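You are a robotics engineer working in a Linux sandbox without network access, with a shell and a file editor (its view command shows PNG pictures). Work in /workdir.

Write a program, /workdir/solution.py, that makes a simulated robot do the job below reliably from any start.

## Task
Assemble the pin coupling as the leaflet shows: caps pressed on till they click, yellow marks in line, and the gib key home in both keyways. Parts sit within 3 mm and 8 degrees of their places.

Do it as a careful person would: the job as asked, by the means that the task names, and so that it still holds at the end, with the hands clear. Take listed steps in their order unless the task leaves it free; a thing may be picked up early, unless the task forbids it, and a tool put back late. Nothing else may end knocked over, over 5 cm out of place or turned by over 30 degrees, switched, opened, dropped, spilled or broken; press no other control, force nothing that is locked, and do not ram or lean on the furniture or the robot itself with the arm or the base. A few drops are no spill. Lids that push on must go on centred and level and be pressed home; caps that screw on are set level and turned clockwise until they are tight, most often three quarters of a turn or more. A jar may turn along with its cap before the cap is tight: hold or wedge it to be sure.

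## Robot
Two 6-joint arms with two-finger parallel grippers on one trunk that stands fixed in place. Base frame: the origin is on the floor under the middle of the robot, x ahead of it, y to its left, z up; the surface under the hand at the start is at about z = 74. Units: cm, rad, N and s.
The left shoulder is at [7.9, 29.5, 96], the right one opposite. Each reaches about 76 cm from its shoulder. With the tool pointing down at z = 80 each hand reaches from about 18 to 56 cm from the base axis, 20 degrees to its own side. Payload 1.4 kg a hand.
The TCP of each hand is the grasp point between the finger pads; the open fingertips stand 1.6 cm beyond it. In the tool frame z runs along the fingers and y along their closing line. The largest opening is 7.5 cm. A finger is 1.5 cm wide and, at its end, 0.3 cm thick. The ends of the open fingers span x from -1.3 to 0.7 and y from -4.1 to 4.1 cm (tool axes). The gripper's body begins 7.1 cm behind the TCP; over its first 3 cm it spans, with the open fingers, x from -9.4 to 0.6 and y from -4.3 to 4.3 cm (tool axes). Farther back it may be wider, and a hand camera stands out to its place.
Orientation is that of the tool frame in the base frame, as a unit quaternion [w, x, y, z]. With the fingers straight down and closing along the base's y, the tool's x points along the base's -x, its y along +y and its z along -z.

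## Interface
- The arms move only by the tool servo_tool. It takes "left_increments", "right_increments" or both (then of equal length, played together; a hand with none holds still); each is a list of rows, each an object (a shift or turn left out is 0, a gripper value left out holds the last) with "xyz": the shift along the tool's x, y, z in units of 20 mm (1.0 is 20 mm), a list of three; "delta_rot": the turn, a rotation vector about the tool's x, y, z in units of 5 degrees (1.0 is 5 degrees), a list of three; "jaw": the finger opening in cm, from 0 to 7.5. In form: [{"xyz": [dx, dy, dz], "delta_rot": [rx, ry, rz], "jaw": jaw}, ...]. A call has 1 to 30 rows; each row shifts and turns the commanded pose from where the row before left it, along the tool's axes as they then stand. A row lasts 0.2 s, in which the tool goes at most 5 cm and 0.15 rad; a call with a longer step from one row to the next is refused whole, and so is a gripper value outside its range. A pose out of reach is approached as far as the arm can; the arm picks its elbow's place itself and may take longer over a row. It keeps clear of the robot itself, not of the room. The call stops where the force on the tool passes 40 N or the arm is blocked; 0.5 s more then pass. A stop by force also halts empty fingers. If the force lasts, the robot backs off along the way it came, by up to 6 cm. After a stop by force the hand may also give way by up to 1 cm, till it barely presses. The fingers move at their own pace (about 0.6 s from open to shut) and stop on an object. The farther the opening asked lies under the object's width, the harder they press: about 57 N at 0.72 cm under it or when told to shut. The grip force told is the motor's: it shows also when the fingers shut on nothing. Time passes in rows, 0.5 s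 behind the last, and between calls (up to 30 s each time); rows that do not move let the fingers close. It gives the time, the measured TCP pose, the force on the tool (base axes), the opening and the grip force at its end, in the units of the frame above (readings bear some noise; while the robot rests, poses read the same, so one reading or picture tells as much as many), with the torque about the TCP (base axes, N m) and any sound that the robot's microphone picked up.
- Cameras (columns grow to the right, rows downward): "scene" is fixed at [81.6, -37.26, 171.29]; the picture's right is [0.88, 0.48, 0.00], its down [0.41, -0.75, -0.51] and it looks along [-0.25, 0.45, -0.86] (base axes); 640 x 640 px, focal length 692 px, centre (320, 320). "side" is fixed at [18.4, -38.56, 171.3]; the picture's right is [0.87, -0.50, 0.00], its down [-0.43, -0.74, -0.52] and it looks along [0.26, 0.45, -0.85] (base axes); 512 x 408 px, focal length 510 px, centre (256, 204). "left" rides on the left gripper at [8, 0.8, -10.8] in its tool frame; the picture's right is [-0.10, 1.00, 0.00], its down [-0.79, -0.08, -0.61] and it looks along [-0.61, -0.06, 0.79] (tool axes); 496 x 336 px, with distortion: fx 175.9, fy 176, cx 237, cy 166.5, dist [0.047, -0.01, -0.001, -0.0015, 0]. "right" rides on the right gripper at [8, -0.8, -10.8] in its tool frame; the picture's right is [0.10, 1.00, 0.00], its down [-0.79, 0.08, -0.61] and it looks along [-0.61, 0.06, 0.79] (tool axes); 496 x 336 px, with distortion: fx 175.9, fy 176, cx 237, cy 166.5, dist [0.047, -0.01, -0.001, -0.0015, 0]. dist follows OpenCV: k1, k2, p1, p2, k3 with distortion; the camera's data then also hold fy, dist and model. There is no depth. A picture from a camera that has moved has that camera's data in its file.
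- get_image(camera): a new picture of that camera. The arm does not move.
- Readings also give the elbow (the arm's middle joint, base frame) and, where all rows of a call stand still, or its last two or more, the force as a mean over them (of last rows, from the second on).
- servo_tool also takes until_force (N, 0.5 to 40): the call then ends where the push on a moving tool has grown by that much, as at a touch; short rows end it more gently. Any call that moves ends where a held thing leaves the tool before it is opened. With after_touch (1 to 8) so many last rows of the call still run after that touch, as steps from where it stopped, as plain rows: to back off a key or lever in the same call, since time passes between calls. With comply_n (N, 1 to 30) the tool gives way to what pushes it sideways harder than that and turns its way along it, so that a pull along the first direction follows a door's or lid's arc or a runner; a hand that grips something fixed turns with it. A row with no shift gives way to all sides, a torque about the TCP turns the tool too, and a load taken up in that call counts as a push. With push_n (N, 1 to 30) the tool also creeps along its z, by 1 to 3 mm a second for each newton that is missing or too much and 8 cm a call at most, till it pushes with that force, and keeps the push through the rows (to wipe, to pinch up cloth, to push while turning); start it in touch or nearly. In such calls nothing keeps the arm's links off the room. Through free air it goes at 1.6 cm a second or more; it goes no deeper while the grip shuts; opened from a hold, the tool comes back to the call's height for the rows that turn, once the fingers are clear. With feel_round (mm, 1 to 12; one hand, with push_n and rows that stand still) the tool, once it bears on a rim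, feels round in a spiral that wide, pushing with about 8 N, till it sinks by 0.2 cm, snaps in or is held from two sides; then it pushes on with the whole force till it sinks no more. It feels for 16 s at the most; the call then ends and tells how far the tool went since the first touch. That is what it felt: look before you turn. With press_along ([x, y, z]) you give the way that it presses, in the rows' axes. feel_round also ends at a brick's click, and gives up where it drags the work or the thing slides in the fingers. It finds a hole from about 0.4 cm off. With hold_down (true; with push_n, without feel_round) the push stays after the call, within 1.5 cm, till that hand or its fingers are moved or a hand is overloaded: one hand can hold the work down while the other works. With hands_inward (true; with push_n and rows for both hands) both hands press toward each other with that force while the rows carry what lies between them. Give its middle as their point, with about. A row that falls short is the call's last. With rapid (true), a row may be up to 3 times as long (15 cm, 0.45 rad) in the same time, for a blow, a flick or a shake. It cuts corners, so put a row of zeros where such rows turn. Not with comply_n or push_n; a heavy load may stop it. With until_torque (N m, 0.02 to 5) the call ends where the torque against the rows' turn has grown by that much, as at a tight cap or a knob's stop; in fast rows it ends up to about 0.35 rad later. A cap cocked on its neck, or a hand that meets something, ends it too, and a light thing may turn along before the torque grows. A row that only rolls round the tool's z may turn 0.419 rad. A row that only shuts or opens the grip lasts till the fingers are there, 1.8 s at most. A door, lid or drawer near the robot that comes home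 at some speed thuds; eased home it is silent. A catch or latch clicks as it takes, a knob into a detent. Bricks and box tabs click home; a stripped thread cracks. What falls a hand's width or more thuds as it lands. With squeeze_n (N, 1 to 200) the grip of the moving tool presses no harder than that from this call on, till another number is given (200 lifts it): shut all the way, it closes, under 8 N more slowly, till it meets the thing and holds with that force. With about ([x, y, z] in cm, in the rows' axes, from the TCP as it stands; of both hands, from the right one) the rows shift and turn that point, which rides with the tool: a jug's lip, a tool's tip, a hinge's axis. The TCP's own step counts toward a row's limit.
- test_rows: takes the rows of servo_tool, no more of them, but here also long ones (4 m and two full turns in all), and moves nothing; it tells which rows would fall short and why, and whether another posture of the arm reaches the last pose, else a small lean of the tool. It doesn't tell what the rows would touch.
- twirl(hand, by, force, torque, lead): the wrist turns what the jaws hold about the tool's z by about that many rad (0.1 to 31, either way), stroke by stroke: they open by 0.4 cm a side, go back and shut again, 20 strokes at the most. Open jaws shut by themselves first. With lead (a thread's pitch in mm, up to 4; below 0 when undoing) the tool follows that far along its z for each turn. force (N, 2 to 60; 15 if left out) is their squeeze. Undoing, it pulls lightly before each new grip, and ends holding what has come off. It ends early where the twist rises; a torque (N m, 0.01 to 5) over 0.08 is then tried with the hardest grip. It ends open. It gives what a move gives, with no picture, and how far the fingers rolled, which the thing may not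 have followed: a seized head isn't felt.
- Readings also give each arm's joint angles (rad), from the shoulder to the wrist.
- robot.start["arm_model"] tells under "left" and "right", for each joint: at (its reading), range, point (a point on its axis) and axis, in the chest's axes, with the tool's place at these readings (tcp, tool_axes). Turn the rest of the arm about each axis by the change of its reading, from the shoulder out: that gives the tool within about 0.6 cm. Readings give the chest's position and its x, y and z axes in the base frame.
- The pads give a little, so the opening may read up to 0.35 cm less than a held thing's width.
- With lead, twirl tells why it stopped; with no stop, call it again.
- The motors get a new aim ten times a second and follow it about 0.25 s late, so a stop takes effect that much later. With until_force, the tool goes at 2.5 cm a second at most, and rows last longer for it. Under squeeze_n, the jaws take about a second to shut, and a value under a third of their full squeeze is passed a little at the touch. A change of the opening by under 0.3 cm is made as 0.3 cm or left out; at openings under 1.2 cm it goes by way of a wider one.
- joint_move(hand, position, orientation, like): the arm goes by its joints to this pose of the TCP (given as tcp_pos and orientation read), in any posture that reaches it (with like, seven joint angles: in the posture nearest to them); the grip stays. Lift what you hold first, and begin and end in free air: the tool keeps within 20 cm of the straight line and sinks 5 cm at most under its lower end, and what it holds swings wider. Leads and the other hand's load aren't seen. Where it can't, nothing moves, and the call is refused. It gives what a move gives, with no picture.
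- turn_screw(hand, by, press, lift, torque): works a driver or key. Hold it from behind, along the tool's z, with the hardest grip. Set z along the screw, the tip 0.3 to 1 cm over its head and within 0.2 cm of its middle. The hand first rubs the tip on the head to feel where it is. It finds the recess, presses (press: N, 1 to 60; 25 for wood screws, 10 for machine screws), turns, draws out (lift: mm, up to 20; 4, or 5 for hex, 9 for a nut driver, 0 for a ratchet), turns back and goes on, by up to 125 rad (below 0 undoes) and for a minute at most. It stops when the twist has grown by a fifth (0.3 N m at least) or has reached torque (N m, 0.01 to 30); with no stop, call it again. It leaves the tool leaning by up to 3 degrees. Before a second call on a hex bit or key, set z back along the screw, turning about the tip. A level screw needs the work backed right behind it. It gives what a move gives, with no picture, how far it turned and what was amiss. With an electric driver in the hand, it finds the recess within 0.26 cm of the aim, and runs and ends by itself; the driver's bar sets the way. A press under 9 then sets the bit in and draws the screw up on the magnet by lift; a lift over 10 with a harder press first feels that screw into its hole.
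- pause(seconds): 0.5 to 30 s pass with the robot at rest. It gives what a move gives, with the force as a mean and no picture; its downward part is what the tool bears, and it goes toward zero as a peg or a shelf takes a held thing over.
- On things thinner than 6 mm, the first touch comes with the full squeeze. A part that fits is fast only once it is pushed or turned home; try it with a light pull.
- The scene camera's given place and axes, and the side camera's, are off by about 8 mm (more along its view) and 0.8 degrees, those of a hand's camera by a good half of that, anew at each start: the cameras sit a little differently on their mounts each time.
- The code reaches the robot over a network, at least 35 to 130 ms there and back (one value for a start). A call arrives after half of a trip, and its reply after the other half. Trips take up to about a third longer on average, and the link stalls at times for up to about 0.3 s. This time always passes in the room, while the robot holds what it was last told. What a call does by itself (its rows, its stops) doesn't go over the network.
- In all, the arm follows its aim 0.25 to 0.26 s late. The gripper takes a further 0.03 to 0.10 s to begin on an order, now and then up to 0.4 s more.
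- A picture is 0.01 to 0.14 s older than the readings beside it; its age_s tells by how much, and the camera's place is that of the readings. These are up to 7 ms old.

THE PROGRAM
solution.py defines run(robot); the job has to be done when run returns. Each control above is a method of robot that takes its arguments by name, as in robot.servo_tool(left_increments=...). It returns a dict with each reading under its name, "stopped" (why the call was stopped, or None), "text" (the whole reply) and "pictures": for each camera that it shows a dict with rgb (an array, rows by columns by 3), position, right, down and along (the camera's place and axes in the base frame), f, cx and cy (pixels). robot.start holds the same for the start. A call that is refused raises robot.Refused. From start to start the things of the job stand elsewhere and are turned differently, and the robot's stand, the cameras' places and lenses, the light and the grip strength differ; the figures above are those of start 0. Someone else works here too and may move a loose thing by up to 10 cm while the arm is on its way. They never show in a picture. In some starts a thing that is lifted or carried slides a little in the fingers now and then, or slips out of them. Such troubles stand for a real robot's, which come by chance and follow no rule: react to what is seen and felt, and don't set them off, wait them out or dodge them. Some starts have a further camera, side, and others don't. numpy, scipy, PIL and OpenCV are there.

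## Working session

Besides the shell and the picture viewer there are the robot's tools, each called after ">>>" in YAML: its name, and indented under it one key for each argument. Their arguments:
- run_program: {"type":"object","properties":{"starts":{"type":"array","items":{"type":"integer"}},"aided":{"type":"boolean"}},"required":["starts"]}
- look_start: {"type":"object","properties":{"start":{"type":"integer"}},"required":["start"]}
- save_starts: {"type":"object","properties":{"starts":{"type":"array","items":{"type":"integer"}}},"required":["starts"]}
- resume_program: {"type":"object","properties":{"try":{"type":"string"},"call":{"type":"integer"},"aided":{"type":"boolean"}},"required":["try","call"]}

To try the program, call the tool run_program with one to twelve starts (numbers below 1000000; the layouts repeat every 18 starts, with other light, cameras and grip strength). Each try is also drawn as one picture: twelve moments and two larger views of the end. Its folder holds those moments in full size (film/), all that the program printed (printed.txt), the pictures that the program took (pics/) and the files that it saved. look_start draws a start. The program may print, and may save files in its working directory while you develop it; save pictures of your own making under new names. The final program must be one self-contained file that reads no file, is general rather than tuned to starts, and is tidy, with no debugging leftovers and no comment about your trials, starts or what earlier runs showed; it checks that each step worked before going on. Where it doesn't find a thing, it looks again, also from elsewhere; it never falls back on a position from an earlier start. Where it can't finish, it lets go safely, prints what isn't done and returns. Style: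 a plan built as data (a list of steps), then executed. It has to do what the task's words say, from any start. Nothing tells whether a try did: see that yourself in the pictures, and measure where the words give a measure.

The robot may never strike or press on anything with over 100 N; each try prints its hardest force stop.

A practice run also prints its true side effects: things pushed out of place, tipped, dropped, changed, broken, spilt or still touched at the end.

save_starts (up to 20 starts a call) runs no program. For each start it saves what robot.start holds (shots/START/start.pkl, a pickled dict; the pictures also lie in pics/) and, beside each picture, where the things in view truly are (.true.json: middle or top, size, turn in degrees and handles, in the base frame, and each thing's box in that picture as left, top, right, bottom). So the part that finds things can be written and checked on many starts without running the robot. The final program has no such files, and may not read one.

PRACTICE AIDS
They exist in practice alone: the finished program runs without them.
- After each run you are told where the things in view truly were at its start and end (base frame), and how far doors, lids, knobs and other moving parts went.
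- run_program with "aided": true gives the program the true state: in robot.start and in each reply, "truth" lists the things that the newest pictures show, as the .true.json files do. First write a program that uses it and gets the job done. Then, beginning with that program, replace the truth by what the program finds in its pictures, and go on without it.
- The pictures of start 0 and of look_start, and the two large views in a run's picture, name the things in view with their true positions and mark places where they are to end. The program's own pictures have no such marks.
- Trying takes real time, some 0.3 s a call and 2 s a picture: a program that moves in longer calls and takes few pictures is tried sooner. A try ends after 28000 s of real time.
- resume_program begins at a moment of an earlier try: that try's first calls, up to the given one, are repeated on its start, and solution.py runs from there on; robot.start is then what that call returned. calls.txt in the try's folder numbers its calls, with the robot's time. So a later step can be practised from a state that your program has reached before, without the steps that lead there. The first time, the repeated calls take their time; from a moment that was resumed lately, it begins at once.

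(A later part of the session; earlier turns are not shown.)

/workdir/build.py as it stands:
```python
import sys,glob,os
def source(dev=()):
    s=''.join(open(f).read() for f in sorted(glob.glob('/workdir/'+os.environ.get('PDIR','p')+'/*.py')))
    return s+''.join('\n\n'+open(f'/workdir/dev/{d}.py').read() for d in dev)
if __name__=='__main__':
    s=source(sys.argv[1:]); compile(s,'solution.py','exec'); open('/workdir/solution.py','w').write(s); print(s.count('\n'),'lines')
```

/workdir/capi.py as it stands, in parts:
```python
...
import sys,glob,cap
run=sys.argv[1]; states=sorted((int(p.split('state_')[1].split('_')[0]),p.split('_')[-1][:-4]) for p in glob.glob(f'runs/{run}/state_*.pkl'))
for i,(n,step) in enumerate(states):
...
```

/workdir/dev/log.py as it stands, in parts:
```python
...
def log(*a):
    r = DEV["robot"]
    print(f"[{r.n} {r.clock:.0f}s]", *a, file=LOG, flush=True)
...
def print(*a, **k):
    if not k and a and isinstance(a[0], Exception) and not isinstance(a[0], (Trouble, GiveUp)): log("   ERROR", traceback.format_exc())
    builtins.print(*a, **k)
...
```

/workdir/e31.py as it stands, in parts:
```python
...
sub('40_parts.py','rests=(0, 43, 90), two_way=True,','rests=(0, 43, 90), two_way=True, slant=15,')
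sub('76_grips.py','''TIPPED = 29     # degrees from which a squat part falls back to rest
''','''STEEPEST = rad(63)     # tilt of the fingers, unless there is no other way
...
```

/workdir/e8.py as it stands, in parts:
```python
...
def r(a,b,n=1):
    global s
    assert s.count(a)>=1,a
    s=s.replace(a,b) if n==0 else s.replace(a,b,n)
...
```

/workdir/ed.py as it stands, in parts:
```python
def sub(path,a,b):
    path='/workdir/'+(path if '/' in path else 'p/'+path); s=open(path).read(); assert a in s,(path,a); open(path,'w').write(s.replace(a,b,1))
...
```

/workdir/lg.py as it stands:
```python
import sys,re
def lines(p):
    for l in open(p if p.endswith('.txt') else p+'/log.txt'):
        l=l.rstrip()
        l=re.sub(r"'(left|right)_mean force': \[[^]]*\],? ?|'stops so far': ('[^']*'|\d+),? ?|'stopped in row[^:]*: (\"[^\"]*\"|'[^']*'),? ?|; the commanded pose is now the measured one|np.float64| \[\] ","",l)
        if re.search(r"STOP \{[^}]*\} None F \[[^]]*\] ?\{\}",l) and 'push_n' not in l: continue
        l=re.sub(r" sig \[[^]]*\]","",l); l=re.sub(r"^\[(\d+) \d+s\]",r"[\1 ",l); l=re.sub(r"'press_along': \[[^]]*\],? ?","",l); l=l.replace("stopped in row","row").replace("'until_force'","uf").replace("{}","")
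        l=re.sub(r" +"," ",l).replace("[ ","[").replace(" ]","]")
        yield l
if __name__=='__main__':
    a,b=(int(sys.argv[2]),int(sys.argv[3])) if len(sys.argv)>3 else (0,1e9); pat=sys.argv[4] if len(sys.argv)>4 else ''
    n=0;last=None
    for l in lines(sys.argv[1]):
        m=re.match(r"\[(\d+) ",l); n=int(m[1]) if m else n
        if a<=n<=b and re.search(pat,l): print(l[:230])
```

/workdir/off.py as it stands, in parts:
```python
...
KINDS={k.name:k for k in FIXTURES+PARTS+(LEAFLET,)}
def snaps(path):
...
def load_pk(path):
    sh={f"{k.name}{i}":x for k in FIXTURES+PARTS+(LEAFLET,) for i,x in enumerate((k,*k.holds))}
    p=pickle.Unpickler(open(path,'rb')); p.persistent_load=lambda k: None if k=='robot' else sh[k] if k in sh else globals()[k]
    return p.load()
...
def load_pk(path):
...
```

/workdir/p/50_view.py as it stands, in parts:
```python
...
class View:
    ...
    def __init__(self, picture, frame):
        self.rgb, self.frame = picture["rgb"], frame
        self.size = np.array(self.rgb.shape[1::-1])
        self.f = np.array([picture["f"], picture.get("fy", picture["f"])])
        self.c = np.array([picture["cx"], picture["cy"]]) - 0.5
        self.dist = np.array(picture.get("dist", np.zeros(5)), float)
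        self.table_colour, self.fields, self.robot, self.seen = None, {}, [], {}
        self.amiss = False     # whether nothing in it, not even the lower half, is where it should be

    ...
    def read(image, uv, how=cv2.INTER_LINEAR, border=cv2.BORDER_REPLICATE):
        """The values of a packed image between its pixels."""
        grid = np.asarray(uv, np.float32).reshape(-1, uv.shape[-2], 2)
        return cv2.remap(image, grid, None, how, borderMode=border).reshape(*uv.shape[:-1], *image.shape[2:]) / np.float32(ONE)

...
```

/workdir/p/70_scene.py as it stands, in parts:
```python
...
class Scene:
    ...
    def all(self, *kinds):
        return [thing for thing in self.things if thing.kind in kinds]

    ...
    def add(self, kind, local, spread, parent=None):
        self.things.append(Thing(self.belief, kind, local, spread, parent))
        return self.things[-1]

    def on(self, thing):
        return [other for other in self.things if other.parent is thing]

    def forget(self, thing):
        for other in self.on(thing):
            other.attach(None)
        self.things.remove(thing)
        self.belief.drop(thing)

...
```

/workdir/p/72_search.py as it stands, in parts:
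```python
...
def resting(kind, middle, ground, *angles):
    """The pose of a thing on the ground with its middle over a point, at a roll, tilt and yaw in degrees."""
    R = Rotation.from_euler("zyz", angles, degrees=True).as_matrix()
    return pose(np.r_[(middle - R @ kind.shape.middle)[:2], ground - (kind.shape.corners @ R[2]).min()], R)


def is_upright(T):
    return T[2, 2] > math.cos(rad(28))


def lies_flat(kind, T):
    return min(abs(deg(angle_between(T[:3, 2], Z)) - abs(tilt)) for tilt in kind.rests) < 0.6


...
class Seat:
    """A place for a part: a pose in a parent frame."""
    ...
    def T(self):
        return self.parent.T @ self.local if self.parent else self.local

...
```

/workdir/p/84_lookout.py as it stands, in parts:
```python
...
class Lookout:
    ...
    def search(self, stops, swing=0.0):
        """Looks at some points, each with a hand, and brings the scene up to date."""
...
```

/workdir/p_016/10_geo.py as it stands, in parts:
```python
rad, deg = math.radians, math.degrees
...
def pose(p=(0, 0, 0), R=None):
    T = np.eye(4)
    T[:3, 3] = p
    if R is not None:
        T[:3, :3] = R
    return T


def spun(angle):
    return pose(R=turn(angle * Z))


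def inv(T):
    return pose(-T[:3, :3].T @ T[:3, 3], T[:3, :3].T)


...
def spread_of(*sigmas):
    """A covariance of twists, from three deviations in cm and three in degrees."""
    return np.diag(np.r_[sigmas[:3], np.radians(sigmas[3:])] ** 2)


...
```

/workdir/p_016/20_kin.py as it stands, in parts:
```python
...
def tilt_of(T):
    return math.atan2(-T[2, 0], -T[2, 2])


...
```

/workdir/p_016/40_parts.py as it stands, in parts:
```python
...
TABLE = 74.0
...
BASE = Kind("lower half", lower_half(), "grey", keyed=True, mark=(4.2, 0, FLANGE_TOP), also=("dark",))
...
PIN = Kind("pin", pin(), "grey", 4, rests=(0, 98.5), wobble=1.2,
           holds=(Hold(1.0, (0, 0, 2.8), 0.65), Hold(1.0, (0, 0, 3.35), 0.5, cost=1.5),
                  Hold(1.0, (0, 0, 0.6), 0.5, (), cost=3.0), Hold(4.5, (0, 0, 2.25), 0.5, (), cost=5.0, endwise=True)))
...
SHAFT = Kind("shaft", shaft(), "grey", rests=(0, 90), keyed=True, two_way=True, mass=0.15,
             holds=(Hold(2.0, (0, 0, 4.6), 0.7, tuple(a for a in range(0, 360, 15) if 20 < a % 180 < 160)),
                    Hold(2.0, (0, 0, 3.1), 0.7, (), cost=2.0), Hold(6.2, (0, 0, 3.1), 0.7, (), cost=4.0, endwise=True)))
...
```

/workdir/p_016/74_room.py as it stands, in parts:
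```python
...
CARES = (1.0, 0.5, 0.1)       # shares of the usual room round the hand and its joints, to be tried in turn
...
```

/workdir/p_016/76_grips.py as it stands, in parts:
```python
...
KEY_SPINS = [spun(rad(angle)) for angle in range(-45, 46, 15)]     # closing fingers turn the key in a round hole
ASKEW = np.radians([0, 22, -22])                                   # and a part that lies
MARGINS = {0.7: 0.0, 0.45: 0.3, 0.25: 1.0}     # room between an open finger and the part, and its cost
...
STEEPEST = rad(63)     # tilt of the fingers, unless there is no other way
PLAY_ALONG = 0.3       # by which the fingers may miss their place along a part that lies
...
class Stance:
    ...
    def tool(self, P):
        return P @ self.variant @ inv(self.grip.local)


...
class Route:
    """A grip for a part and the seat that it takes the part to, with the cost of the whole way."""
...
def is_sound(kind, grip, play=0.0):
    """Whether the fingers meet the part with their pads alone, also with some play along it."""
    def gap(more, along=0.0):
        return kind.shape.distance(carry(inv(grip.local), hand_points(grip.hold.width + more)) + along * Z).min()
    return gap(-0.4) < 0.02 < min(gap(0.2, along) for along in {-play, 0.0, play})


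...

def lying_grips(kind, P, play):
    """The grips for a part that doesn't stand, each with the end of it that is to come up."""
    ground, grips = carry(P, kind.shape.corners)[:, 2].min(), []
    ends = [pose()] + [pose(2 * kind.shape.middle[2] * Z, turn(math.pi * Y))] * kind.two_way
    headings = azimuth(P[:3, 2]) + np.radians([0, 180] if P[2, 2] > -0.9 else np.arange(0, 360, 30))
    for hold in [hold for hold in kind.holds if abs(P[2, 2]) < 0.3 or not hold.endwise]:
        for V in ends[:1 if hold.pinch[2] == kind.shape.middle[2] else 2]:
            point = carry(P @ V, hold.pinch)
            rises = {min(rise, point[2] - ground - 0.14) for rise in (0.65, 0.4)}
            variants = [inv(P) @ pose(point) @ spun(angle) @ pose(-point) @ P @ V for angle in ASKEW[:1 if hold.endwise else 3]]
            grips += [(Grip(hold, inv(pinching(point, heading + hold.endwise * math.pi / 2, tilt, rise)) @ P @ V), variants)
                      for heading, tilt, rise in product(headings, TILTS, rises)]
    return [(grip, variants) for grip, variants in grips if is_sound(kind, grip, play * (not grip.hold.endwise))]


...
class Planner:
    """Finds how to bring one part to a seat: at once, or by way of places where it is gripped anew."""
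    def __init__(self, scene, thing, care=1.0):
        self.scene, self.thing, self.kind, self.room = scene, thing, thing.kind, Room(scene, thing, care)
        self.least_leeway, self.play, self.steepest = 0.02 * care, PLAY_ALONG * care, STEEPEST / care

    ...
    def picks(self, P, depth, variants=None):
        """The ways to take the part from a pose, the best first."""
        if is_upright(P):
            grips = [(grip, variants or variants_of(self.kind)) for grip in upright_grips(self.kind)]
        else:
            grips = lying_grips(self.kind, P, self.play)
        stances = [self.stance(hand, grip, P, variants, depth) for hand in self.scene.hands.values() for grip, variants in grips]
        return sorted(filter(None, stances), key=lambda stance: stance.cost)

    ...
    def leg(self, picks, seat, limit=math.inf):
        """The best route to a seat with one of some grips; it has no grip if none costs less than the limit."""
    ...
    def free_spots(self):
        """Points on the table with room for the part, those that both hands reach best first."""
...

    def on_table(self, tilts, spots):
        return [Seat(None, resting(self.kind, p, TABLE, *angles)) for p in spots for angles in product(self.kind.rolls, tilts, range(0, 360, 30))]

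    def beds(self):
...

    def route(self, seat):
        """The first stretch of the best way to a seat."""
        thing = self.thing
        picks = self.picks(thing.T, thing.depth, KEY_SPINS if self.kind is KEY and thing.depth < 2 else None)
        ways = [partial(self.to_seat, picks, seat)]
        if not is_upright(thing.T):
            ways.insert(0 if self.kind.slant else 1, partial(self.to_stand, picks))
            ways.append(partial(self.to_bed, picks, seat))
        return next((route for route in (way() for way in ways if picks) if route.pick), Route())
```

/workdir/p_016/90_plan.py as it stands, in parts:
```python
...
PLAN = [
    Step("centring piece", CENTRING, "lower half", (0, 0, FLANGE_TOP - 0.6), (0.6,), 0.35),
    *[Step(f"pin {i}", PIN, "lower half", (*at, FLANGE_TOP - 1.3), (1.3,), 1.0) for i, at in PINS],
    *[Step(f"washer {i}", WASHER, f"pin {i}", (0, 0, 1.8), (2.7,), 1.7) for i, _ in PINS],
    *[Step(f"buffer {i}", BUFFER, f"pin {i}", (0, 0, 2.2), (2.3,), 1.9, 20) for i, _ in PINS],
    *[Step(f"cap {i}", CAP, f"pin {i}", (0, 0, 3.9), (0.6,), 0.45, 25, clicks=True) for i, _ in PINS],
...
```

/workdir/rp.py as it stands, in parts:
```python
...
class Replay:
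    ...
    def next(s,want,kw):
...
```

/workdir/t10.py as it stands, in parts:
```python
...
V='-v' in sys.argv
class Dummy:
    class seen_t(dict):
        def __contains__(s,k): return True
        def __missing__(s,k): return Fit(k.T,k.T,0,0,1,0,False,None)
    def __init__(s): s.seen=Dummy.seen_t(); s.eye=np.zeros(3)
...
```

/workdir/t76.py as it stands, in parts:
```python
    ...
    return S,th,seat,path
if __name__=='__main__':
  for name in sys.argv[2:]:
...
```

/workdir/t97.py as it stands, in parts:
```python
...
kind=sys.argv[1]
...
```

```bash
cd /workdir && python3 lg.py runs/016_start118 838 1000 | cut -c1-230 | head -30; cat t93.py; python3 -W ignore t93.py 016_start118 836 875 5 59.1 13.8 75.6
```

```text
[838 obs off [0.37 -0.23 -0.06] lean 0.2 yaw 0.6 low:0.68/1 upp:0.74/1 sha:0.60/0 | low:0.80/1 upp:0.61/0 sha:0.54/4
[838 judge 1.58 [1.58, 1.57] at [-0.37 0.23 -0.06] lean 0
[840 confirm [51.13 -0.84 80.81] rate/sur (0.52, 0.7)
[840 KEYWAY -89.4 base -89.7
[840 LAY gib key [58.55 14.22 78.81] axis [-0.81 -0.09 0.57]
[840 PICK gib key [65.69 18.15 74.53] left tilt 39 head -39 open 3.1 cost 2.3
[842 confirm [65.72 17.97 74.5] rate/sur (0.89, 1.0)
[844 confirm [65.75 17.98 74.52] rate/sur (0.86, 1.3)
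[849 picked w 0.47 grip err mm/deg [0. -0.45 -0.86 0.07 -0. 0.]
[851 PUT gib key [60.09 14.8 74.25] () None
[853 obs off [3.5 -0.17 22.76] lean 0.6 yaw 0.1 low:0.84/0 gib:0.99/2
[854 STOP {uf: 8.0} row 13 (left hand): force F [1.9 -1.6 -2.7]
[855 obs off [14. -1.09 16.34] lean 5.5 yaw 1.2 low:0.71/1 gib:0.96/0
[857 obs off [11.63 -3.44 16.03] lean 4.7 yaw 1.0 low:0.67/6 gib:0.96/0
[857 insert -> True {'feel': False}
[859 forget gib key [61.26 14.46 74.25]
[860 LAID
[860 STEP gib key
[871 forget key rack [63.08 24.03 74.04]
[871 FOUND ('gib key', array([59.14, 13.79, 75.63]), 'axis', array([-0.79, -0.03, -0.61]), 1.5, [0.8, 0.53, 0.65])
[871 SEARCHED [('lower ', [51, -1], 1.8), ('leafle', [73, 8], 1.7), ('washer', [45, 30], 2.0), ('pin ra', [38, 26], 2.0), ('washer', [46, 37], 1.3), ('washer', [45, 32], 1.3), ('buffer', [46, -42], 1.9), ('cap', [72, -26], 1.9), (
[877 forget gib key [60.64 14.25 76.86]
[877 INSPECTED ('gib key', array([59.13, 13.78, 75.58]), 'axis', array([-0.78, 0.01, -0.63]), 1.35, [0.48, 0.58, 0.74])
[905 SEARCHED [('lower ', [51, -1], 1.8), ('leafle', [73, 8], 1.7), ('washer', [45, 30], 2.0), ('pin ra', [38, 26], 2.0), ('washer', [46, 37], 1.4), ('washer', [45, 32], 1.4), ('buffer', [46, -42], 1.9), ('cap', [72, -26], 1.9), (
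[933 SEARCHED [('lower ', [51, -1], 1.8), ('leafle', [73, 8], 1.7), ('washer', [45, 30], 2.0), ('pin ra', [38, 26], 1.9), ('washer', [46, 37], 1.3), ('washer', [45, 32], 1.4), ('buffer', [46, -42], 1.9), ('cap', [72, -26], 1.9), (
[961 SEARCHED [('lower ', [51, -1], 1.8), ('leafle', [73, 8], 1.7), ('washer', [45, 30], 2.0), ('pin ra', [38, 26], 2.0), ('washer', [46, 37], 1.4), ('washer', [45, 32], 1.6), ('buffer', [46, -42], 1.9), ('cap', [72, -26], 1.8), (
[961 FAILED gib key no gib key can be found or reached
"t93 RUN a b r [kind]: crops of the pictures of a call range round the wanted thing (or last thing of a kind)"
from off import *
run,a,b,r=sys.argv[1],int(sys.argv[2]),int(sys.argv[3]),float(sys.argv[4]); ims=[];tags=[]; p=None
if len(sys.argv)>6: p=np.array(sys.argv[5:8],float)
for s in snaps('runs/'+run):
    if a<=s['n']<=b:
        c=[carry(t['T'],KINDS[t['kind']].shape.middle) for t in s['things'] if (t['kind'].startswith(sys.argv[5]) and t['wanted'] if len(sys.argv)==6 else t['wanted'])]
        if c and len(sys.argv)<7: p=c[-1]
        if p is not None and view_of(s).shows(view_of(s).pixels(p)): ims.append(np.ascontiguousarray(crop(s,p,r,230))); tags.append(f"{s['n']} {s['camera']}")
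sheet(ims[:20],'v/a.png',5,tags)
```

View /workdir/v/a.png

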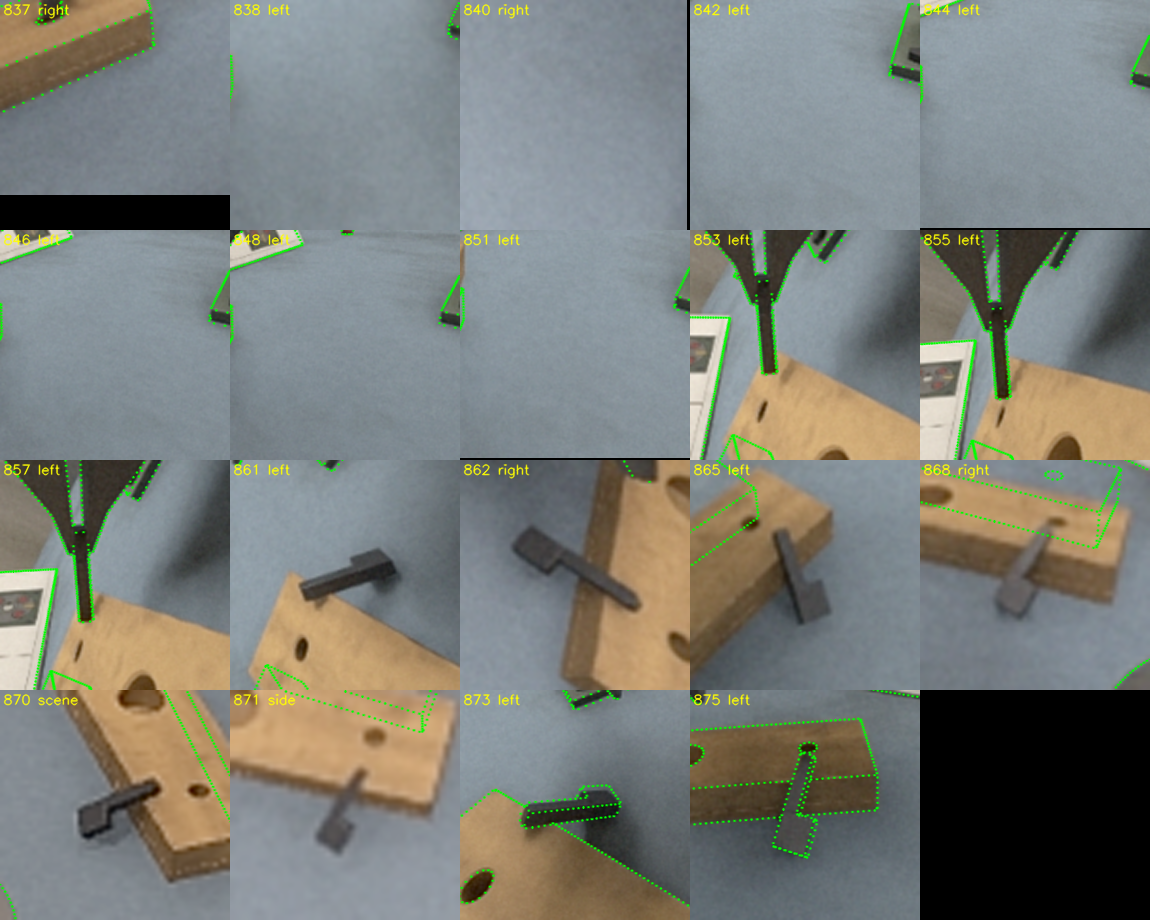

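```bash
cd /workdir && cat > t110.py <<'E'
"planner on the scene of a snap: RUN state n kind"
from off import *
import glob
def scene_at(run,n):
    states=sorted(glob.glob(f'runs/{run}/state_*'),key=lambda p:int(p.split('_')[-2])); st=[p for p in states if int(p.split('_')[-2])<=n][-1]
    W,done=load_pk(st); S=W.scene
    s=[s for s in snaps('runs/'+run) if s['n']>=n][0]
    for t in [t for t in S.things if t.state!='seated' and t.kind is not BASE]: S.forget(t)
    for t in s['things']:
        if t['state']!='seated' and t['kind']!='lower half':
            x=S.add(KINDS[t['kind']],t['T'],spread_of(.1,.1,.1,1,1,1)); x.merit=t['merit']; x.checked=True
    for h in S.hands.values(): h.held=None
    S.shunned=[]
    name=st.split('_')[-1][:-4]; step=next(p for p in PLAN if p.name.replace(' ','')==name)
    return W,S,Seat(done[step.on],pose(step.at),step.rims,step.bite,step.force,step.clicks),step
if __name__=='__main__':
    W,S,seat,step=scene_at(sys.argv[1],int(sys.argv[2]))
    for t in S.all(step.kind):
        if t.state!='loose': continue
        print(t.kind.name,t.middle,'axes x',t.T[:3,0],'y',t.T[:3,1],'z',t.T[:3,2],round(t.merit,2))
        if is_upright(t.T): continue
        for care in CARES:
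            t0=time.time(); P=Planner(S,t,care); picks=P.picks(t.T,0); r=P.route(seat)
            print(' care',care,'grips',len(lying_grips(t.kind,t.T,P.play)),'picks',len(picks),[(t.kind.holds.index(p.grip.hold),p.hand.name[0],round(deg(tilt_of(p.tool(t.T)))),round(p.cost,1)) for p in picks[:6]],'route',r.pick and (round(r.cost,1),r.seat.T[:3,3],r.seat.T[:3,2],r.seat.rims),round(time.time()-t0,1))
E
python3 -W ignore t110.py 016_start118 880; cat p/74_room.py | sed -n 1,60p
```

```text
gib key [59.13 13.77 75.58] axes x [ 0.63  0.02 -0.78] y [ 0.01 -1.   -0.02] z [-0.78  0.01 -0.63] 1.35
 care 1.0 grips 112 picks 14 [(2, 'l', 40, np.float64(1.4)), (2, 'l', 46, np.float64(1.6)), (2, 'l', 33, np.float64(1.6)), (2, 'l', 33, np.float64(1.7)), (2, 'l', 40, np.float64(1.8)), (2, 'l', 25, np.float64(1.8))] route None 1.2
 care 0.5 grips 112 picks 18 [(2, 'l', 33, np.float64(1.3)), (2, 'l', 40, np.float64(1.3)), (2, 'l', 33, np.float64(1.4)), (2, 'l', 25, np.float64(1.5)), (2, 'l', 40, np.float64(1.6)), (2, 'l', 46, np.float64(1.6))] route None 1.3
 care 0.1 grips 112 picks 20 [(2, 'l', 33, np.float64(1.2)), (2, 'l', 33, np.float64(1.2)), (2, 'l', 25, np.float64(1.2)), (2, 'l', 40, np.float64(1.3)), (2, 'l', 40, np.float64(1.4)), (2, 'l', 46, np.float64(1.6))] route None 1.5


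# ---------------------------------------------------------------- room to move in

STAND = Shape(block((-20, 16.5), (-44, 44), (0, 86)), block((-20, 11), (-36, 36), (0, 130)))
ARM_GAP = 5.0       # between the balls of the two arms
TRAVEL_GAP = 1.5    # round a travelling hand
SAFE_HEIGHT = TABLE + 8.5     # over all loose things, wherever they may be
CARES = (1.0, 0.5, 0.1)       # shares of the usual room round the hand and its joints, to be tried in turn


class Room:
    """What the hands have to keep clear of, as it stands now."""

    def __init__(self, scene, but=None, care=1.0):
        placed = [(STAND, pose())] + [(thing.kind.shape, thing.T) for thing in scene.things
                                      if thing is not but and thing.state != "held"]
        self.shapes = [(shape, inv(T)) for shape, T in placed]
        self.middles = np.array([carry(T, shape.middle) for shape, T in placed])
        self.radii = np.array([shape.radius for shape, _ in placed])
        self.right_end, self.left_end = scene.ends
        self.need = care * hand_skin()[:, 4]

    def gap(self, points, need):
        """The least room to spare, up to 3 cm, round points that each need some."""
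        _, y, z = points.T
        gap = min(3.0, (np.minimum(z - TABLE, np.minimum(self.left_end - y, y - self.right_end)) - need).min())
        near = cdist(self.middles, points) < self.radii[:, None] + need + gap
        for i in np.flatnonzero(near.any(1)):
            shape, back = self.shapes[i]
            gap = min(gap, (shape.distance(carry(back, points[near[i]])) - (need + 0 * y)[near[i]]).min())
        return gap

    def hand_gap(self, T, width):
        return self.gap(carry(T, hand_points(width)), self.need)


def hand_points(width):
    return hand_skin()[:, :3] + np.outer(hand_skin()[:, 3] * width / 2, Y)


def balls_gap(ours, theirs):
    return min((cdist(a[:, :3], b[:, :3]) - a[:, 3:] - b[:, 3]).min() for a, b in zip(ours, theirs))


def balls_at(hand, *poses):
    return np.concatenate([hand.balls(angles_of(hand.side, T)) for T in poses], axis=1)


def straight(side, start, end, step):
    """The joint angles along a straight move."""
    shift, spin = end[:3, 3] - start[:3, 3], turn_of(start[:3, :3].T @ end[:3, :3])
    n = max(1, math.ceil(norm(shift) / step), math.ceil(norm(spin) / 0.1))
    return [angles_of(side, pose(start[:3, 3] + s * shift, start[:3, :3] @ turn(s * spin))) for s in np.arange(1, n + 1) / n]


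def raised(hand, T, height):
    """A pose lifted to at least that height, and drawn toward the shoulder as far as it then has to be."""
    inward = unit((root_of(hand.side) - T[:3, 3]) * (1, 1, 0))
    for back in (0, 1, 2, 4, 7, 11, -3, -6) if height > T[2, 3] else ():
```

```bash
cd /workdir && cat > e33.py <<'E'
from ed import *
sub('76_grips.py','''    def on_table(self, tilts, spots):
        return [Seat(None, resting(self.kind, p, TABLE, *angles)) for p in spots for angles in product(self.kind.rolls, tilts, range(0, 360, 30))]
''','''    def on_table(self, tilts, spots, rolls=None):
        return [Seat(None, resting(self.kind, p, TABLE, *angles))
                for p in spots for angles in product(rolls or self.kind.rolls, tilts, range(0, 360, 30))]
''')
sub('76_grips.py','''    def route(self, seat):
''','''    def to_open_ground(self, picks):
        """A route that takes a leaning part as it is to where it has nothing to lean on."""
        roll, tilt, _ = Rotation.from_matrix(self.thing.T[:3, :3]).as_euler("zyz", degrees=True)
        return min((self.leg(picks[:10], place) for place in self.on_table([tilt], self.free_spots[:4], [roll])),
                   key=lambda route: route.cost, default=Route())

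    def route(self, seat):
''')
sub('76_grips.py','''            ways.append(partial(self.to_bed, picks, seat))
''','''            ways += [partial(self.to_bed, picks, seat)] + [partial(self.to_open_ground, picks)] * (not lies_flat(self.kind, thing.T))
''')
E
python3 e33.py; python3 -W ignore t110.py 016_start118 880;  python3 -W ignore t97.py pin 108 110 111 113 120 112 114 115 116 123 109
```

```text
gib key [59.13 13.77 75.58] axes x [ 0.63  0.02 -0.78] y [ 0.01 -1.   -0.02] z [-0.78  0.01 -0.63] 1.35
 care 1.0 grips 112 picks 14 [(2, 'l', 40, np.float64(1.4)), (2, 'l', 46, np.float64(1.6)), (2, 'l', 33, np.float64(1.6)), (2, 'l', 33, np.float64(1.7)), (2, 'l', 40, np.float64(1.8)), (2, 'l', 25, np.float64(1.8))] route (np.float64(2.9), array([33.1 ,  4.89, 76.7 ]), array([-0.39,  0.67, -0.63]), ()) 1.5
 care 0.5 grips 112 picks 18 [(2, 'l', 33, np.float64(1.3)), (2, 'l', 40, np.float64(1.3)), (2, 'l', 33, np.float64(1.4)), (2, 'l', 25, np.float64(1.5)), (2, 'l', 40, np.float64(1.6)), (2, 'l', 46, np.float64(1.6))] route (np.float64(2.3), array([33.1 ,  4.89, 76.7 ]), array([-0.39,  0.67, -0.63]), ()) 1.6
 care 0.1 grips 112 picks 20 [(2, 'l', 33, np.float64(1.2)), (2, 'l', 33, np.float64(1.2)), (2, 'l', 25, np.float64(1.2)), (2, 'l', 40, np.float64(1.3)), (2, 'l', 40, np.float64(1.4)), (2, 'l', 46, np.float64(1.6))] route (np.float64(2.0), array([33.51,  5.59, 76.7 ]), array([-0.67,  0.39, -0.63]), ()) 1.8
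108 
  109 LAY az 0.57 109:pick(l t15 o2.4) putT STEP I(-0.15,1.37) 144:pickL(l t51 o2.4) put t-44 
  176 LAY az 0.57 176:pick(l t33 o2.4) putT STEP I(-0.15,1.59) 211:pickL(l t-5 o2.4) putT I(-0.15,1.59) 234:pickL(r t51 o3.07) 239!isn't where it was I(-0.15,1.49) 256:pick(l t25 o2.4) put t26
110 STEP I(-0.15,1.36) 96:pickL(l t25 o1.9) putT I(-0.15,1.23) 122:pick(r t33 o2.4) put t33 STEP 156:pick(l t33 o2.4) put t33
111 
  151 LAY az 0.57 151:pick(r t15 o2.4) putT STEP I(-0.15,1.44) 186:pickL(r t46 o2.4) put t-51 
  218 LAY az 0.57 218:pick(l t33 o2.4) putT STEP I(-0.15,1.45) 253:pickL(r t-5 o2.4) putT I(-0.15,1.24) 277:pick(r t25 o2.4) put t24
113 
  85 LAY az 0.57 85:pick(r t40 o2.4) putT STEP I(-0.15,1.47) 121:pickL(r t51 o2.4) put t-45 
  153 LAY az 0.57 153:pick(l t40 o2.4) putT STEP I(-0.15,1.47) 188:pickL(l t25 o2.4) putT I(-0.15,1.49) 213:pickL(l t-5 o2.4) putT I(-0.15,1.35) 237:pickL(r t46 o2.4) put t-51
120 
  90 LAY az 0.57 90:pick(l t40 o2.4) putT STEP 119:pick(l t55 o2.4) put t55 nocatch t55 
  161 LAY az 0.57 161:pick(l t-15 o2.4) putT STEP 189:pick(l t25 o2.4) put t24
112 STEP I(0.24,1.18) 102:pick(r t40 o2.4) 118!fingers missed I(1.,1.84) 125:pick(r t25 o2.4) put t25 STEP 159:pick(r t40 o2.4) put t39
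114 
  150 LAY az 0.57 150:pick(l t25 o2.4) putT STEP I(-0.15,1.41) 185:pickL(l t46 o2.4) put t-49 
  214 LAY az 0.57 214:pick(l t15 o2.4) putT STEP I(-0.15,1.43) 248:pickL(r t51 o3.07) 260!left fingers I(-0.15,1.4) 277:pick(l t46 o2.4) put t46 nocatch t46
115 
  91 LAY az 0.57 91:pick(r t55 o2.4) putT STEP I(-0.15,1.5) 125:pickL(l t25 o2.4) putT I(-0.15,1.53) 150:pickL(r t46 o2.4) put t-49 
  178 LAY az 0.57 178:pick(r t51 o2.4) putT STEP I(-0.15,1.43) 217:pickL(l t25 o2.4) putT I(-0.15,1.55) 242:pickL(r t46 o2.4) put t-49
116 
  92 LAY az 0.57 92:pick(r t-5 o2.4) putT STEP I(-0.15,1.47) 127:pickL(r t51 o2.4) put t-43 
  157 LAY az 0.57 157:pick(l t55 o2.4) putT STEP I(-0.15,1.4) 193:pickL(r t15 o2.4) putT I(-0.15,1.38) 219:pickL(l t46 o3.07) SLIP putR t-52 SLIP 257!hasn't stayed in its I(1.,1.61) 273:pick(r t15 o2.4) put t14
123 STEP I- 93:pick(l t33 o2.4) put t32 
  121 LAY az 0.57 121:pick(l t-5 o2.4) putT STEP I(-0.15,1.32) 156:pickL(l t46 o2.4) put t-48
109 STEP I(-0.15,1.47) 87:pickL(l t33 o1.9) putT I(-0.15,1.55) 114:pickL(r t51 o3.07) 126!left fingers I(-0.15,1.42) 143:pick(l t40 o2.4) put t39 STEP 170:pickL(r t51 o2.4) putT 190:pick(l t25 o2.4) put t24
```

```bash
cd /workdir && python3 lg.py runs/016_start114 248 262 | cut -c1-200; python3 lg.py runs/016_start109 114 128 | cut -c1-200; python3 lg.py runs/016_start116 219 258 | cut -c1-170 | head -24; grep -h "PICK.*lying" runs/01[56]_*/log.txt | grep -v "open \(2.4\|3.6\|3.0\|2.0\|4.6\|3.4\|1.9\|2.8\|2.5\|3.1\) " | sed 's/\[[^]]*\]//2' | cut -c1-100 | head -40
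```

```text
[248 forget pin [48.97 -2.86 75.05]
[248 INSPECTED ('pin', array([47.7 , -0.99, 74.74]), 'axis', array([-0.55, 0.82, -0.15]), 1.43, [0.62, 0.44, 0.45])
[248 PICK pin [48.94 -2.84 75.07] lying right tilt 51 head -34 open 3.07 cost 6.6
[251 confirm [48.98 -2.91 75.08] rate/sur (0.69, 0.2)
[253 confirm [48.97 -2.9 75.08] rate/sur (0.69, 0.4)
[258 STOP {uf: 6.0} row 6 (right hand): force F [-2.3 -0.9 0.8]
[259 picked w 0.84 grip err mm/deg [0.56 0. 0.53 0. 0.01 -0.34]
[260 forget pin [50. -1.89 77.02]
[260 TROUBLE the pin left the fingers
[114 forget pin [30.25 8.82 75.06]
[114 INSPECTED ('pin', array([32.25, 7.73, 74.74]), 'axis', array([0.86, -0.49, -0.15]), 1.55, [0.62, 0.67, 0.61])
[114 PICK pin [30.32 8.85 75.07] lying right tilt 51 head 128 open 3.07 cost 6.6
[117 confirm [30.32 8.69 75.06] rate/sur (0.69, 0.6)
[119 confirm [30.33 8.68 75.06] rate/sur (0.74, 1.4)
[124 STOP {uf: 6.0} row 4 (right hand): force F [-0.3 -1. -1.5]
[125 picked w 0.87 grip err mm/deg [0.53 0. 0.88 0. -0.17 -0.39]
[126 forget pin [30.95 9.51 76.84]
[126 TROUBLE the pin left the fingers
[219 forget pin [24.84 -14. 75.06]
[219 INSPECTED ('pin', array([26.07, -12.09, 74.73]), 'axis', array([0.52, 0.84, -0.15]), 1.38, [0.6, 0.34, None])
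[219 PICK pin [24.91 -13.98 75.06] lying left tilt 46 head -99 open 3.07 cost 6.1
[222 confirm [24.74 -14.28 75.07] rate/sur (0.78, 2.9)
[224 confirm [24.72 -14.26 75.07] rate/sur (0.76, 2.0)
[229 STOP {uf: 6.0} row 4 (left hand): force F [0.1 0.5 -0.4]
[230 picked w 0.84 grip err mm/deg [1.13 0. 0.93 0. -0.42 -0.21]
[232 SLIP pin own
[232 PUT pin [28.02 18.08 74.62] (1.4,) pin rack
[234 watch from [-5.97 -22.28 6.28] left tilt -52 head 75
[236 obs off [5.93 -0.59 29.99] lean 1.3 low:0.89/2 pin:0.93/1 | pin:0.94/3 pin:0.40/3
[238 SLIP pin own
[239 obs off [1.92 2.03 23.31] lean 0.8 low:0.89/2 pin:0.93/1 pin:0.36/8 | pin:0.94/6 pin:0.48/8
[242 obs off [0.88 1.42 19.4] lean 0.7 low:0.89/3 pin:0.94/1 pin:0.41/0 | pin:0.94/2 pin:0.30/1
[245 obs off [-0.29 0.11 19.96] lean 0.3 low:0.89/1 pin:0.94/2 pin:0.36/1 | pin:0.94/1 pin:0.29/2
[246 STOP {uf: 8.0} row 9 (left hand): force F [-0.6 -0.6 0.8]
[248 obs off [-0.82 -6.82 10.21] lean 4.5 low:0.88/1 pin:0.92/1 pin:0.32/1 | pin:0.92/9 pin:0.29/2
[248 insert -> True {'feel': False}
[252 obs off [-0.1 -0.17 0.37] lean 0.7 low:0.86/1 pin:0.93/1 pin:0.50/1 | pin:0.93/8
[252 judge 0.62 [0.48, 0.8] at [0.19 -0.06 0.37] lean 0
[255 judge 0.21 [0.21] at [0.2 -0.03 0.41] lean 0
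[257 judge 0.02 [0.02] at [0.2 -0.01 0.41] lean 0
[257 forget pin rack [28. 10.85 74.03]
[257 forget pin [28.01 18.03 74.67]
[35 66s] PICK centring piece  lying left tilt 33 head 36 open 5.06 cost 2.9
[433 790s] PICK buffer  lying left tilt 51 head -65 open 4.27 cost 4.2
[129 204s] PICK pin  lying left tilt 46 head -14 open 3.07 cost 4.6
[153 246s] PICK pin  lying right tilt 51 head 98 open 3.07 cost 4.5
[827 1145s] PICK shaft  lying left tilt -25 head 69 open 4.07 cost 6.4
[83 130s] PICK centring piece  lying left tilt 55 head -52 open 5.27 cost 4.6
[288 455s] PICK buffer  lying left tilt 46 head -59 open 4.27 cost 4.1
[356 598s] PICK buffer  lying right tilt 51 head -14 open 4.27 cost 4.3
[645 971s] PICK cap  lying right tilt -15 head -50 open 3.67 cost 4.6
[233 437s] PICK pin  lying left tilt -32 head 90 open 3.07 cost 6.2
[90 153s] PICK pin  lying right tilt 33 head 113 open 3.07 cost 5.1
[114 202s] PICK pin  lying left tilt 46 head -129 open 3.07 cost 4.8
[164 274s] PICK pin  lying left tilt 46 head -116 open 3.07 cost 6.3
[367 508s] PICK buffer  lying right tilt -25 head -63 open 4.27 cost 6.6
[234 345s] PICK pin  lying right tilt 51 head 120 open 3.07 cost 6.4
[623 885s] PICK cap  lying right tilt -15 head -71 open 3.67 cost 5.1
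[114 185s] PICK pin  lying right tilt 51 head 128 open 3.07 cost 6.6
[551 778s] PICK cap  lying right tilt 25 head -86 open 3.67 cost 4.2
[788 1126s] PICK gib key  lying left tilt 51 head -45 open 2.67 cost 4.1
[676 957s] PICK shaft  lying left tilt 33 head -26 open 7.1 cost 6.1
[609 979s] PICK cap  lying left tilt 46 head -133 open 3.67 cost 4.2
[929 1480s] PICK gib key  lying right tilt -32 head -23 open 3.48 cost 6.2
[84 149s] PICK centring piece  lying left tilt -15 head -88 open 5.06 cost 3.5
[248 391s] PICK pin  lying right tilt 51 head -34 open 3.07 cost 6.6
[704 984s] PICK shaft  lying right tilt 51 head 58 open 4.07 cost 4.4
[219 364s] PICK pin  lying left tilt 46 head -99 open 3.07 cost 6.1
[845 1235s] PICK gib key  lying right tilt 40 head 102 open 2.68 cost 4.5
[35 84s] PICK centring piece  lying left tilt 33 head 39 open 5.06 cost 3.1
[119 211s] PICK pin  lying left tilt 46 head -106 open 3.07 cost 6.8
[182 309s] PICK pin  lying left tilt 46 head -97 open 3.07 cost 6.6
[819 1176s] PICK gib key  lying left tilt 51 head 3 open 2.67 cost 4.3
[498 686s] PICK cap  lying right tilt 25 head -82 open 3.67 cost 5.0
```

```bash
cd /workdir && cat > t111.py <<'E'
"outcomes of lying picks"
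import glob,re,sys,collections
tab=collections.defaultdict(list)
for f in sorted(glob.glob('runs/'+sys.argv[1]+'*/log.txt')):
    L=open(f).read().split('\n')
    for i,l in enumerate(L):
        m=re.match(r"\[(\d+) \S+ PICK (.*?) \[.*lying (\w+) tilt (\S+) head \S+ open (\S+)",l)
        if not m: continue
        res='?'; slip=''
        for k in L[i+1:i+60]:
            if 'TROUBLE' in k: res=k.split('TROUBLE')[1].replace(m[2],'').replace(' the ','').strip()[:14]; break
            if 'SLIP' in k: slip='s'
            if re.search('STEP|PICK|LAY',k): res='ok'; break
        tab[m[2],m[5]].append(f"{f.split('/')[1].replace('_start',':')[1:]}@{m[1]} t{m[4]} {res}{slip}" if res!='ok' or slip else 'ok')
for k,v in sorted(tab.items()): print(k,'ok',v.count('ok'),[x for x in v if x!='ok'])
E
python3 t111.py '01[56]' | cut -c1-420
```

```text
('buffer', '3.1') ok 0 ['15:90@455 t-32 oks']
('buffer', '3.6') ok 16 ['15:98@330 t-32 oks', '16:115@388 t46 oks']
('buffer', '4.27') ok 4 []
('cap', '2.5') ok 1 []
('cap', '3.0') ok 37 ["15:96@493 t46 doesn't go in"]
('cap', '3.67') ok 5 []
('centring piece', '4.6') ok 3 []
('centring piece', '5.06') ok 2 ["15:100@35 t33 doesn't go in"]
('centring piece', '5.27') ok 1 []
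('gib key', '2.0') ok 1 ["16:111@1054 t51 doesn't go in"]
('gib key', '2.67') ok 2 []
('gib key', '2.68') ok 0 ['16:116@845 t40 ?']
('gib key', '2.8') ok 5 []
('gib key', '3.48') ok 1 []
('pin', '1.9') ok 4 ['15:93@201 t46 fingers missed']
('pin', '2.4') ok 29 ["15:100@189 t-32 isn't where it", "15:100@243 t-32 isn't where it", '15:105@184 t51 leftfingers', '15:92@105 t-25 right hand can', "15:95@129 t-32 isn't where it"]
('pin', '3.07') ok 4 ['15:103@129 t46 fingers missed', '15:105@153 t51 leftfingers', '15:98@114 t46 fingers missed', '15:98@164 t46 oks', "16:108@234 t51 isn't where it", '16:109@114 t51 leftfingers', '16:114@248 t51 leftfingers', "16:116@219 t46 hasn't stayed s"]
('shaft', '2.5') ok 0 ["15:96@849 t-25 hasn't stayed "]
('shaft', '3.4') ok 17 ['15:100@917 t-25 oks', "15:98@669 t46 hasn't stayed s", "15:99@792 t51 isn't where it", '16:109@740 t46 leftfingers', '16:110@688 t51 oks']
('shaft', '4.07') ok 1 ["16:115@704 t51 isn't where it"]
('shaft', '7.1') ok 1 []
```

```bash
cd /workdir && cat > e34.py <<'E'
from ed import *
sub('76_grips.py','def lying_grips(kind, P, play):','def lying_grips(kind, P, care):')
sub('76_grips.py','''            variants = [inv(P) @ pose(point) @ spun(angle) @ pose(-point) @ P @ V for angle in ASKEW[:1 if hold.endwise else 3]]
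''','''            angles = ASKEW[:1 if hold.endwise or (kind in (PIN, SHAFT) and care == CARES[0]) else 3]
            variants = [inv(P) @ pose(point) @ spun(angle) @ pose(-point) @ P @ V for angle in angles]
''')
sub('76_grips.py','is_sound(kind, grip, play * (not grip.hold.endwise))','is_sound(kind, grip, care * PLAY_ALONG * (not grip.hold.endwise))')
sub('76_grips.py','self.least_leeway, self.play, self.steepest = 0.02 * care, PLAY_ALONG * care, STEEPEST / care','self.care, self.least_leeway, self.steepest = care, 0.02 * care, STEEPEST / care')
sub('76_grips.py','lying_grips(self.kind, P, self.play)','lying_grips(self.kind, P, self.care)')
sub('76_grips.py','# and a part that lies','# and a part that lies, though a long round one may slip')
sub('./t110.py','P.play','P.care')
E
cat t76.py; (timeout 500 python3 -W ignore t76.py 30 pin shaft > v/o1.txt) ; python3 e34.py;  (timeout 500 python3 -W ignore t76.py 30 pin shaft > v/o2.txt); tail -n 12 v/o1.txt v/o2.txt | cut -c1-400
```

```text
"Monte Carlo: is there a route for a part dropped at random?"
from off import *
import glob,random
STEP={'centring piece':'centringpiece','pin':'pin3','washer':'washer2','buffer':'buffer2','cap':'cap2','shaft':'shaft','gib key':'gibkey'}
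def case(name,seed,tilt=None):
    rng=np.random.default_rng(seed); kind=KINDS[name]
    paths=sorted(glob.glob(f'runs/014_*/state_*_{STEP[name]}.pkl')); path=paths[seed%len(paths)]
    W,done=load_pk(path); S=W.scene; S.empty=[]; S.upset=True; S.shunned=[]
    step=[s for s in PLAN if s.name.replace(' ','')==STEP[name]][0]
    seat=Seat(done[step.on],pose(step.at),step.rims,step.bite,step.force,step.clicks)
    th=[t for t in S.all(kind) if t.state=='loose'][0]; a=th.middle
    tilts=[t for t in kind.rests if t] or [0]
    while True:
        p=a+(seat.T[:3,3]-a)*rng.uniform(.1,.9)+np.r_[rng.normal(0,4,2),0]
        T=resting(kind,p,TABLE,rng.choice(kind.rolls),tilt if tilt is not None else tilts[rng.integers(len(tilts))],rng.uniform(0,360))
        if Search(S,[],th).gaps(carry(T,kind.shape.skin)).min()>0 and 22<p[0]<72: break
    th.reset(T,level_spread(T,.1,2)); th.depth=0; th.turn_known=kind is not SHAFT; th.merit=1.6
    return S,th,seat,path
if __name__=='__main__':
  for name in sys.argv[2:]:
    name,_,tilt=name.partition('@'); res=[]; t0=time.time()
    for seed in range(int(sys.argv[1])):
        S,th,seat,path=case(name,seed,float(tilt) if tilt else None); r='-'
        for care in CARES:
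            P=Planner(S,th,care); route=P.route(seat)
            if route.pick:
                r=('D' if route.seat is seat else 'S' if route.seat.T[2,2]>.8 else 'B')+f"{deg(tilt_of(route.pick.tool(th.T))):.0f}" +{1.0:'',.5:"'",.1:'"'}[care]; break
        else:
            r='x' if not P.picks(th.T,0) else 'n'
            r+=f"({seed}:{th.middle[0]:.0f},{th.middle[1]:.0f} g{Search(S,[],th).gaps(carry(th.T,th.kind.shape.skin)).min():.1f})"
        res.append(r)
    print(name,tilt,'%.0fs'%(time.time()-t0),' '.join(res),flush=True)
==> v/o1.txt <==
pin  71s D40 B25 D40 D51 B25" D46 D46 B33 D33 B-5 B15 B25 B25" D46 D46 B46 B-5 D46 B25 B5 D40 D40 B25 D46 B55' D46 D51 D46 B25 D51
shaft  68s B15 S55 B51 S33 S46 B25 S51 B25 S51 S46 S40 S51 S46 S51 S40" S40 S46 S51 S51 B25' S-32 S46 S51 S51 S46 S46 S46 S46 S51 S51

==> v/o2.txt <==
pin  82s D40 B25 D33 B-5 B25" D46 D46 B33 B-5 B-5 B15 B25 B25" D46 B-5 B25 B25 D46 B15' B5 D40 D33 B33' D46 B55' D46 D51 D46 B25 D51
shaft  60s B15 S55 B51 S33 S46 B15 S51 B25 S51 S46' S40 S51 S46 S51 S40" S40 S46 S51 S51 B25' S-32 S46 B25 S51 S46 S46 S46 S46 S51 S55'
```

```bash
cd /workdir && python3 build.py rec log snap && timeout 400 python3 -W ignore t10.py 0 2>&1 | tail -5 | cut -c1-200; rm -rf p_017; cp -r p p_017; df -h . | tail -1
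```

```text
2920 lines
'Dummy' object has no attribute 'amiss'
'Dummy' object has no attribute 'amiss'
'Dummy' object has no attribute 'amiss'
'Dummy' object has no attribute 'amiss'
0 cpu 15 sim 425 calls 258 pics 293 apart 5.7 []
/dev/vda        252G   20G   62G  25% /
```

```bash
cd /workdir && grep -n "Dummy" t10.py | head; sed -i 's/^class Dummy:/class Dummy:\n    amiss=False/' t10.py; sed -n '/^class Dummy/,+4p' t10.py | cut -c1-160; timeout 400 python3 -W ignore t10.py 0 2>&1 | tail -5 | cut -c1-200
```

```text
6:class Dummy:
10:    def __init__(s): s.seen=Dummy.seen_t(); s.eye=np.zeros(3)
22:    def look(*a,**k): rob.pics+=1; return Dummy()
class Dummy:
    amiss=False
    class seen_t(dict):
        def __contains__(s,k): return True
        def __missing__(s,k): return Fit(k.T,k.T,0,0,1,0,False,None)
0 cpu 15 sim 442 calls 262 pics 294 apart 5.7 []
```

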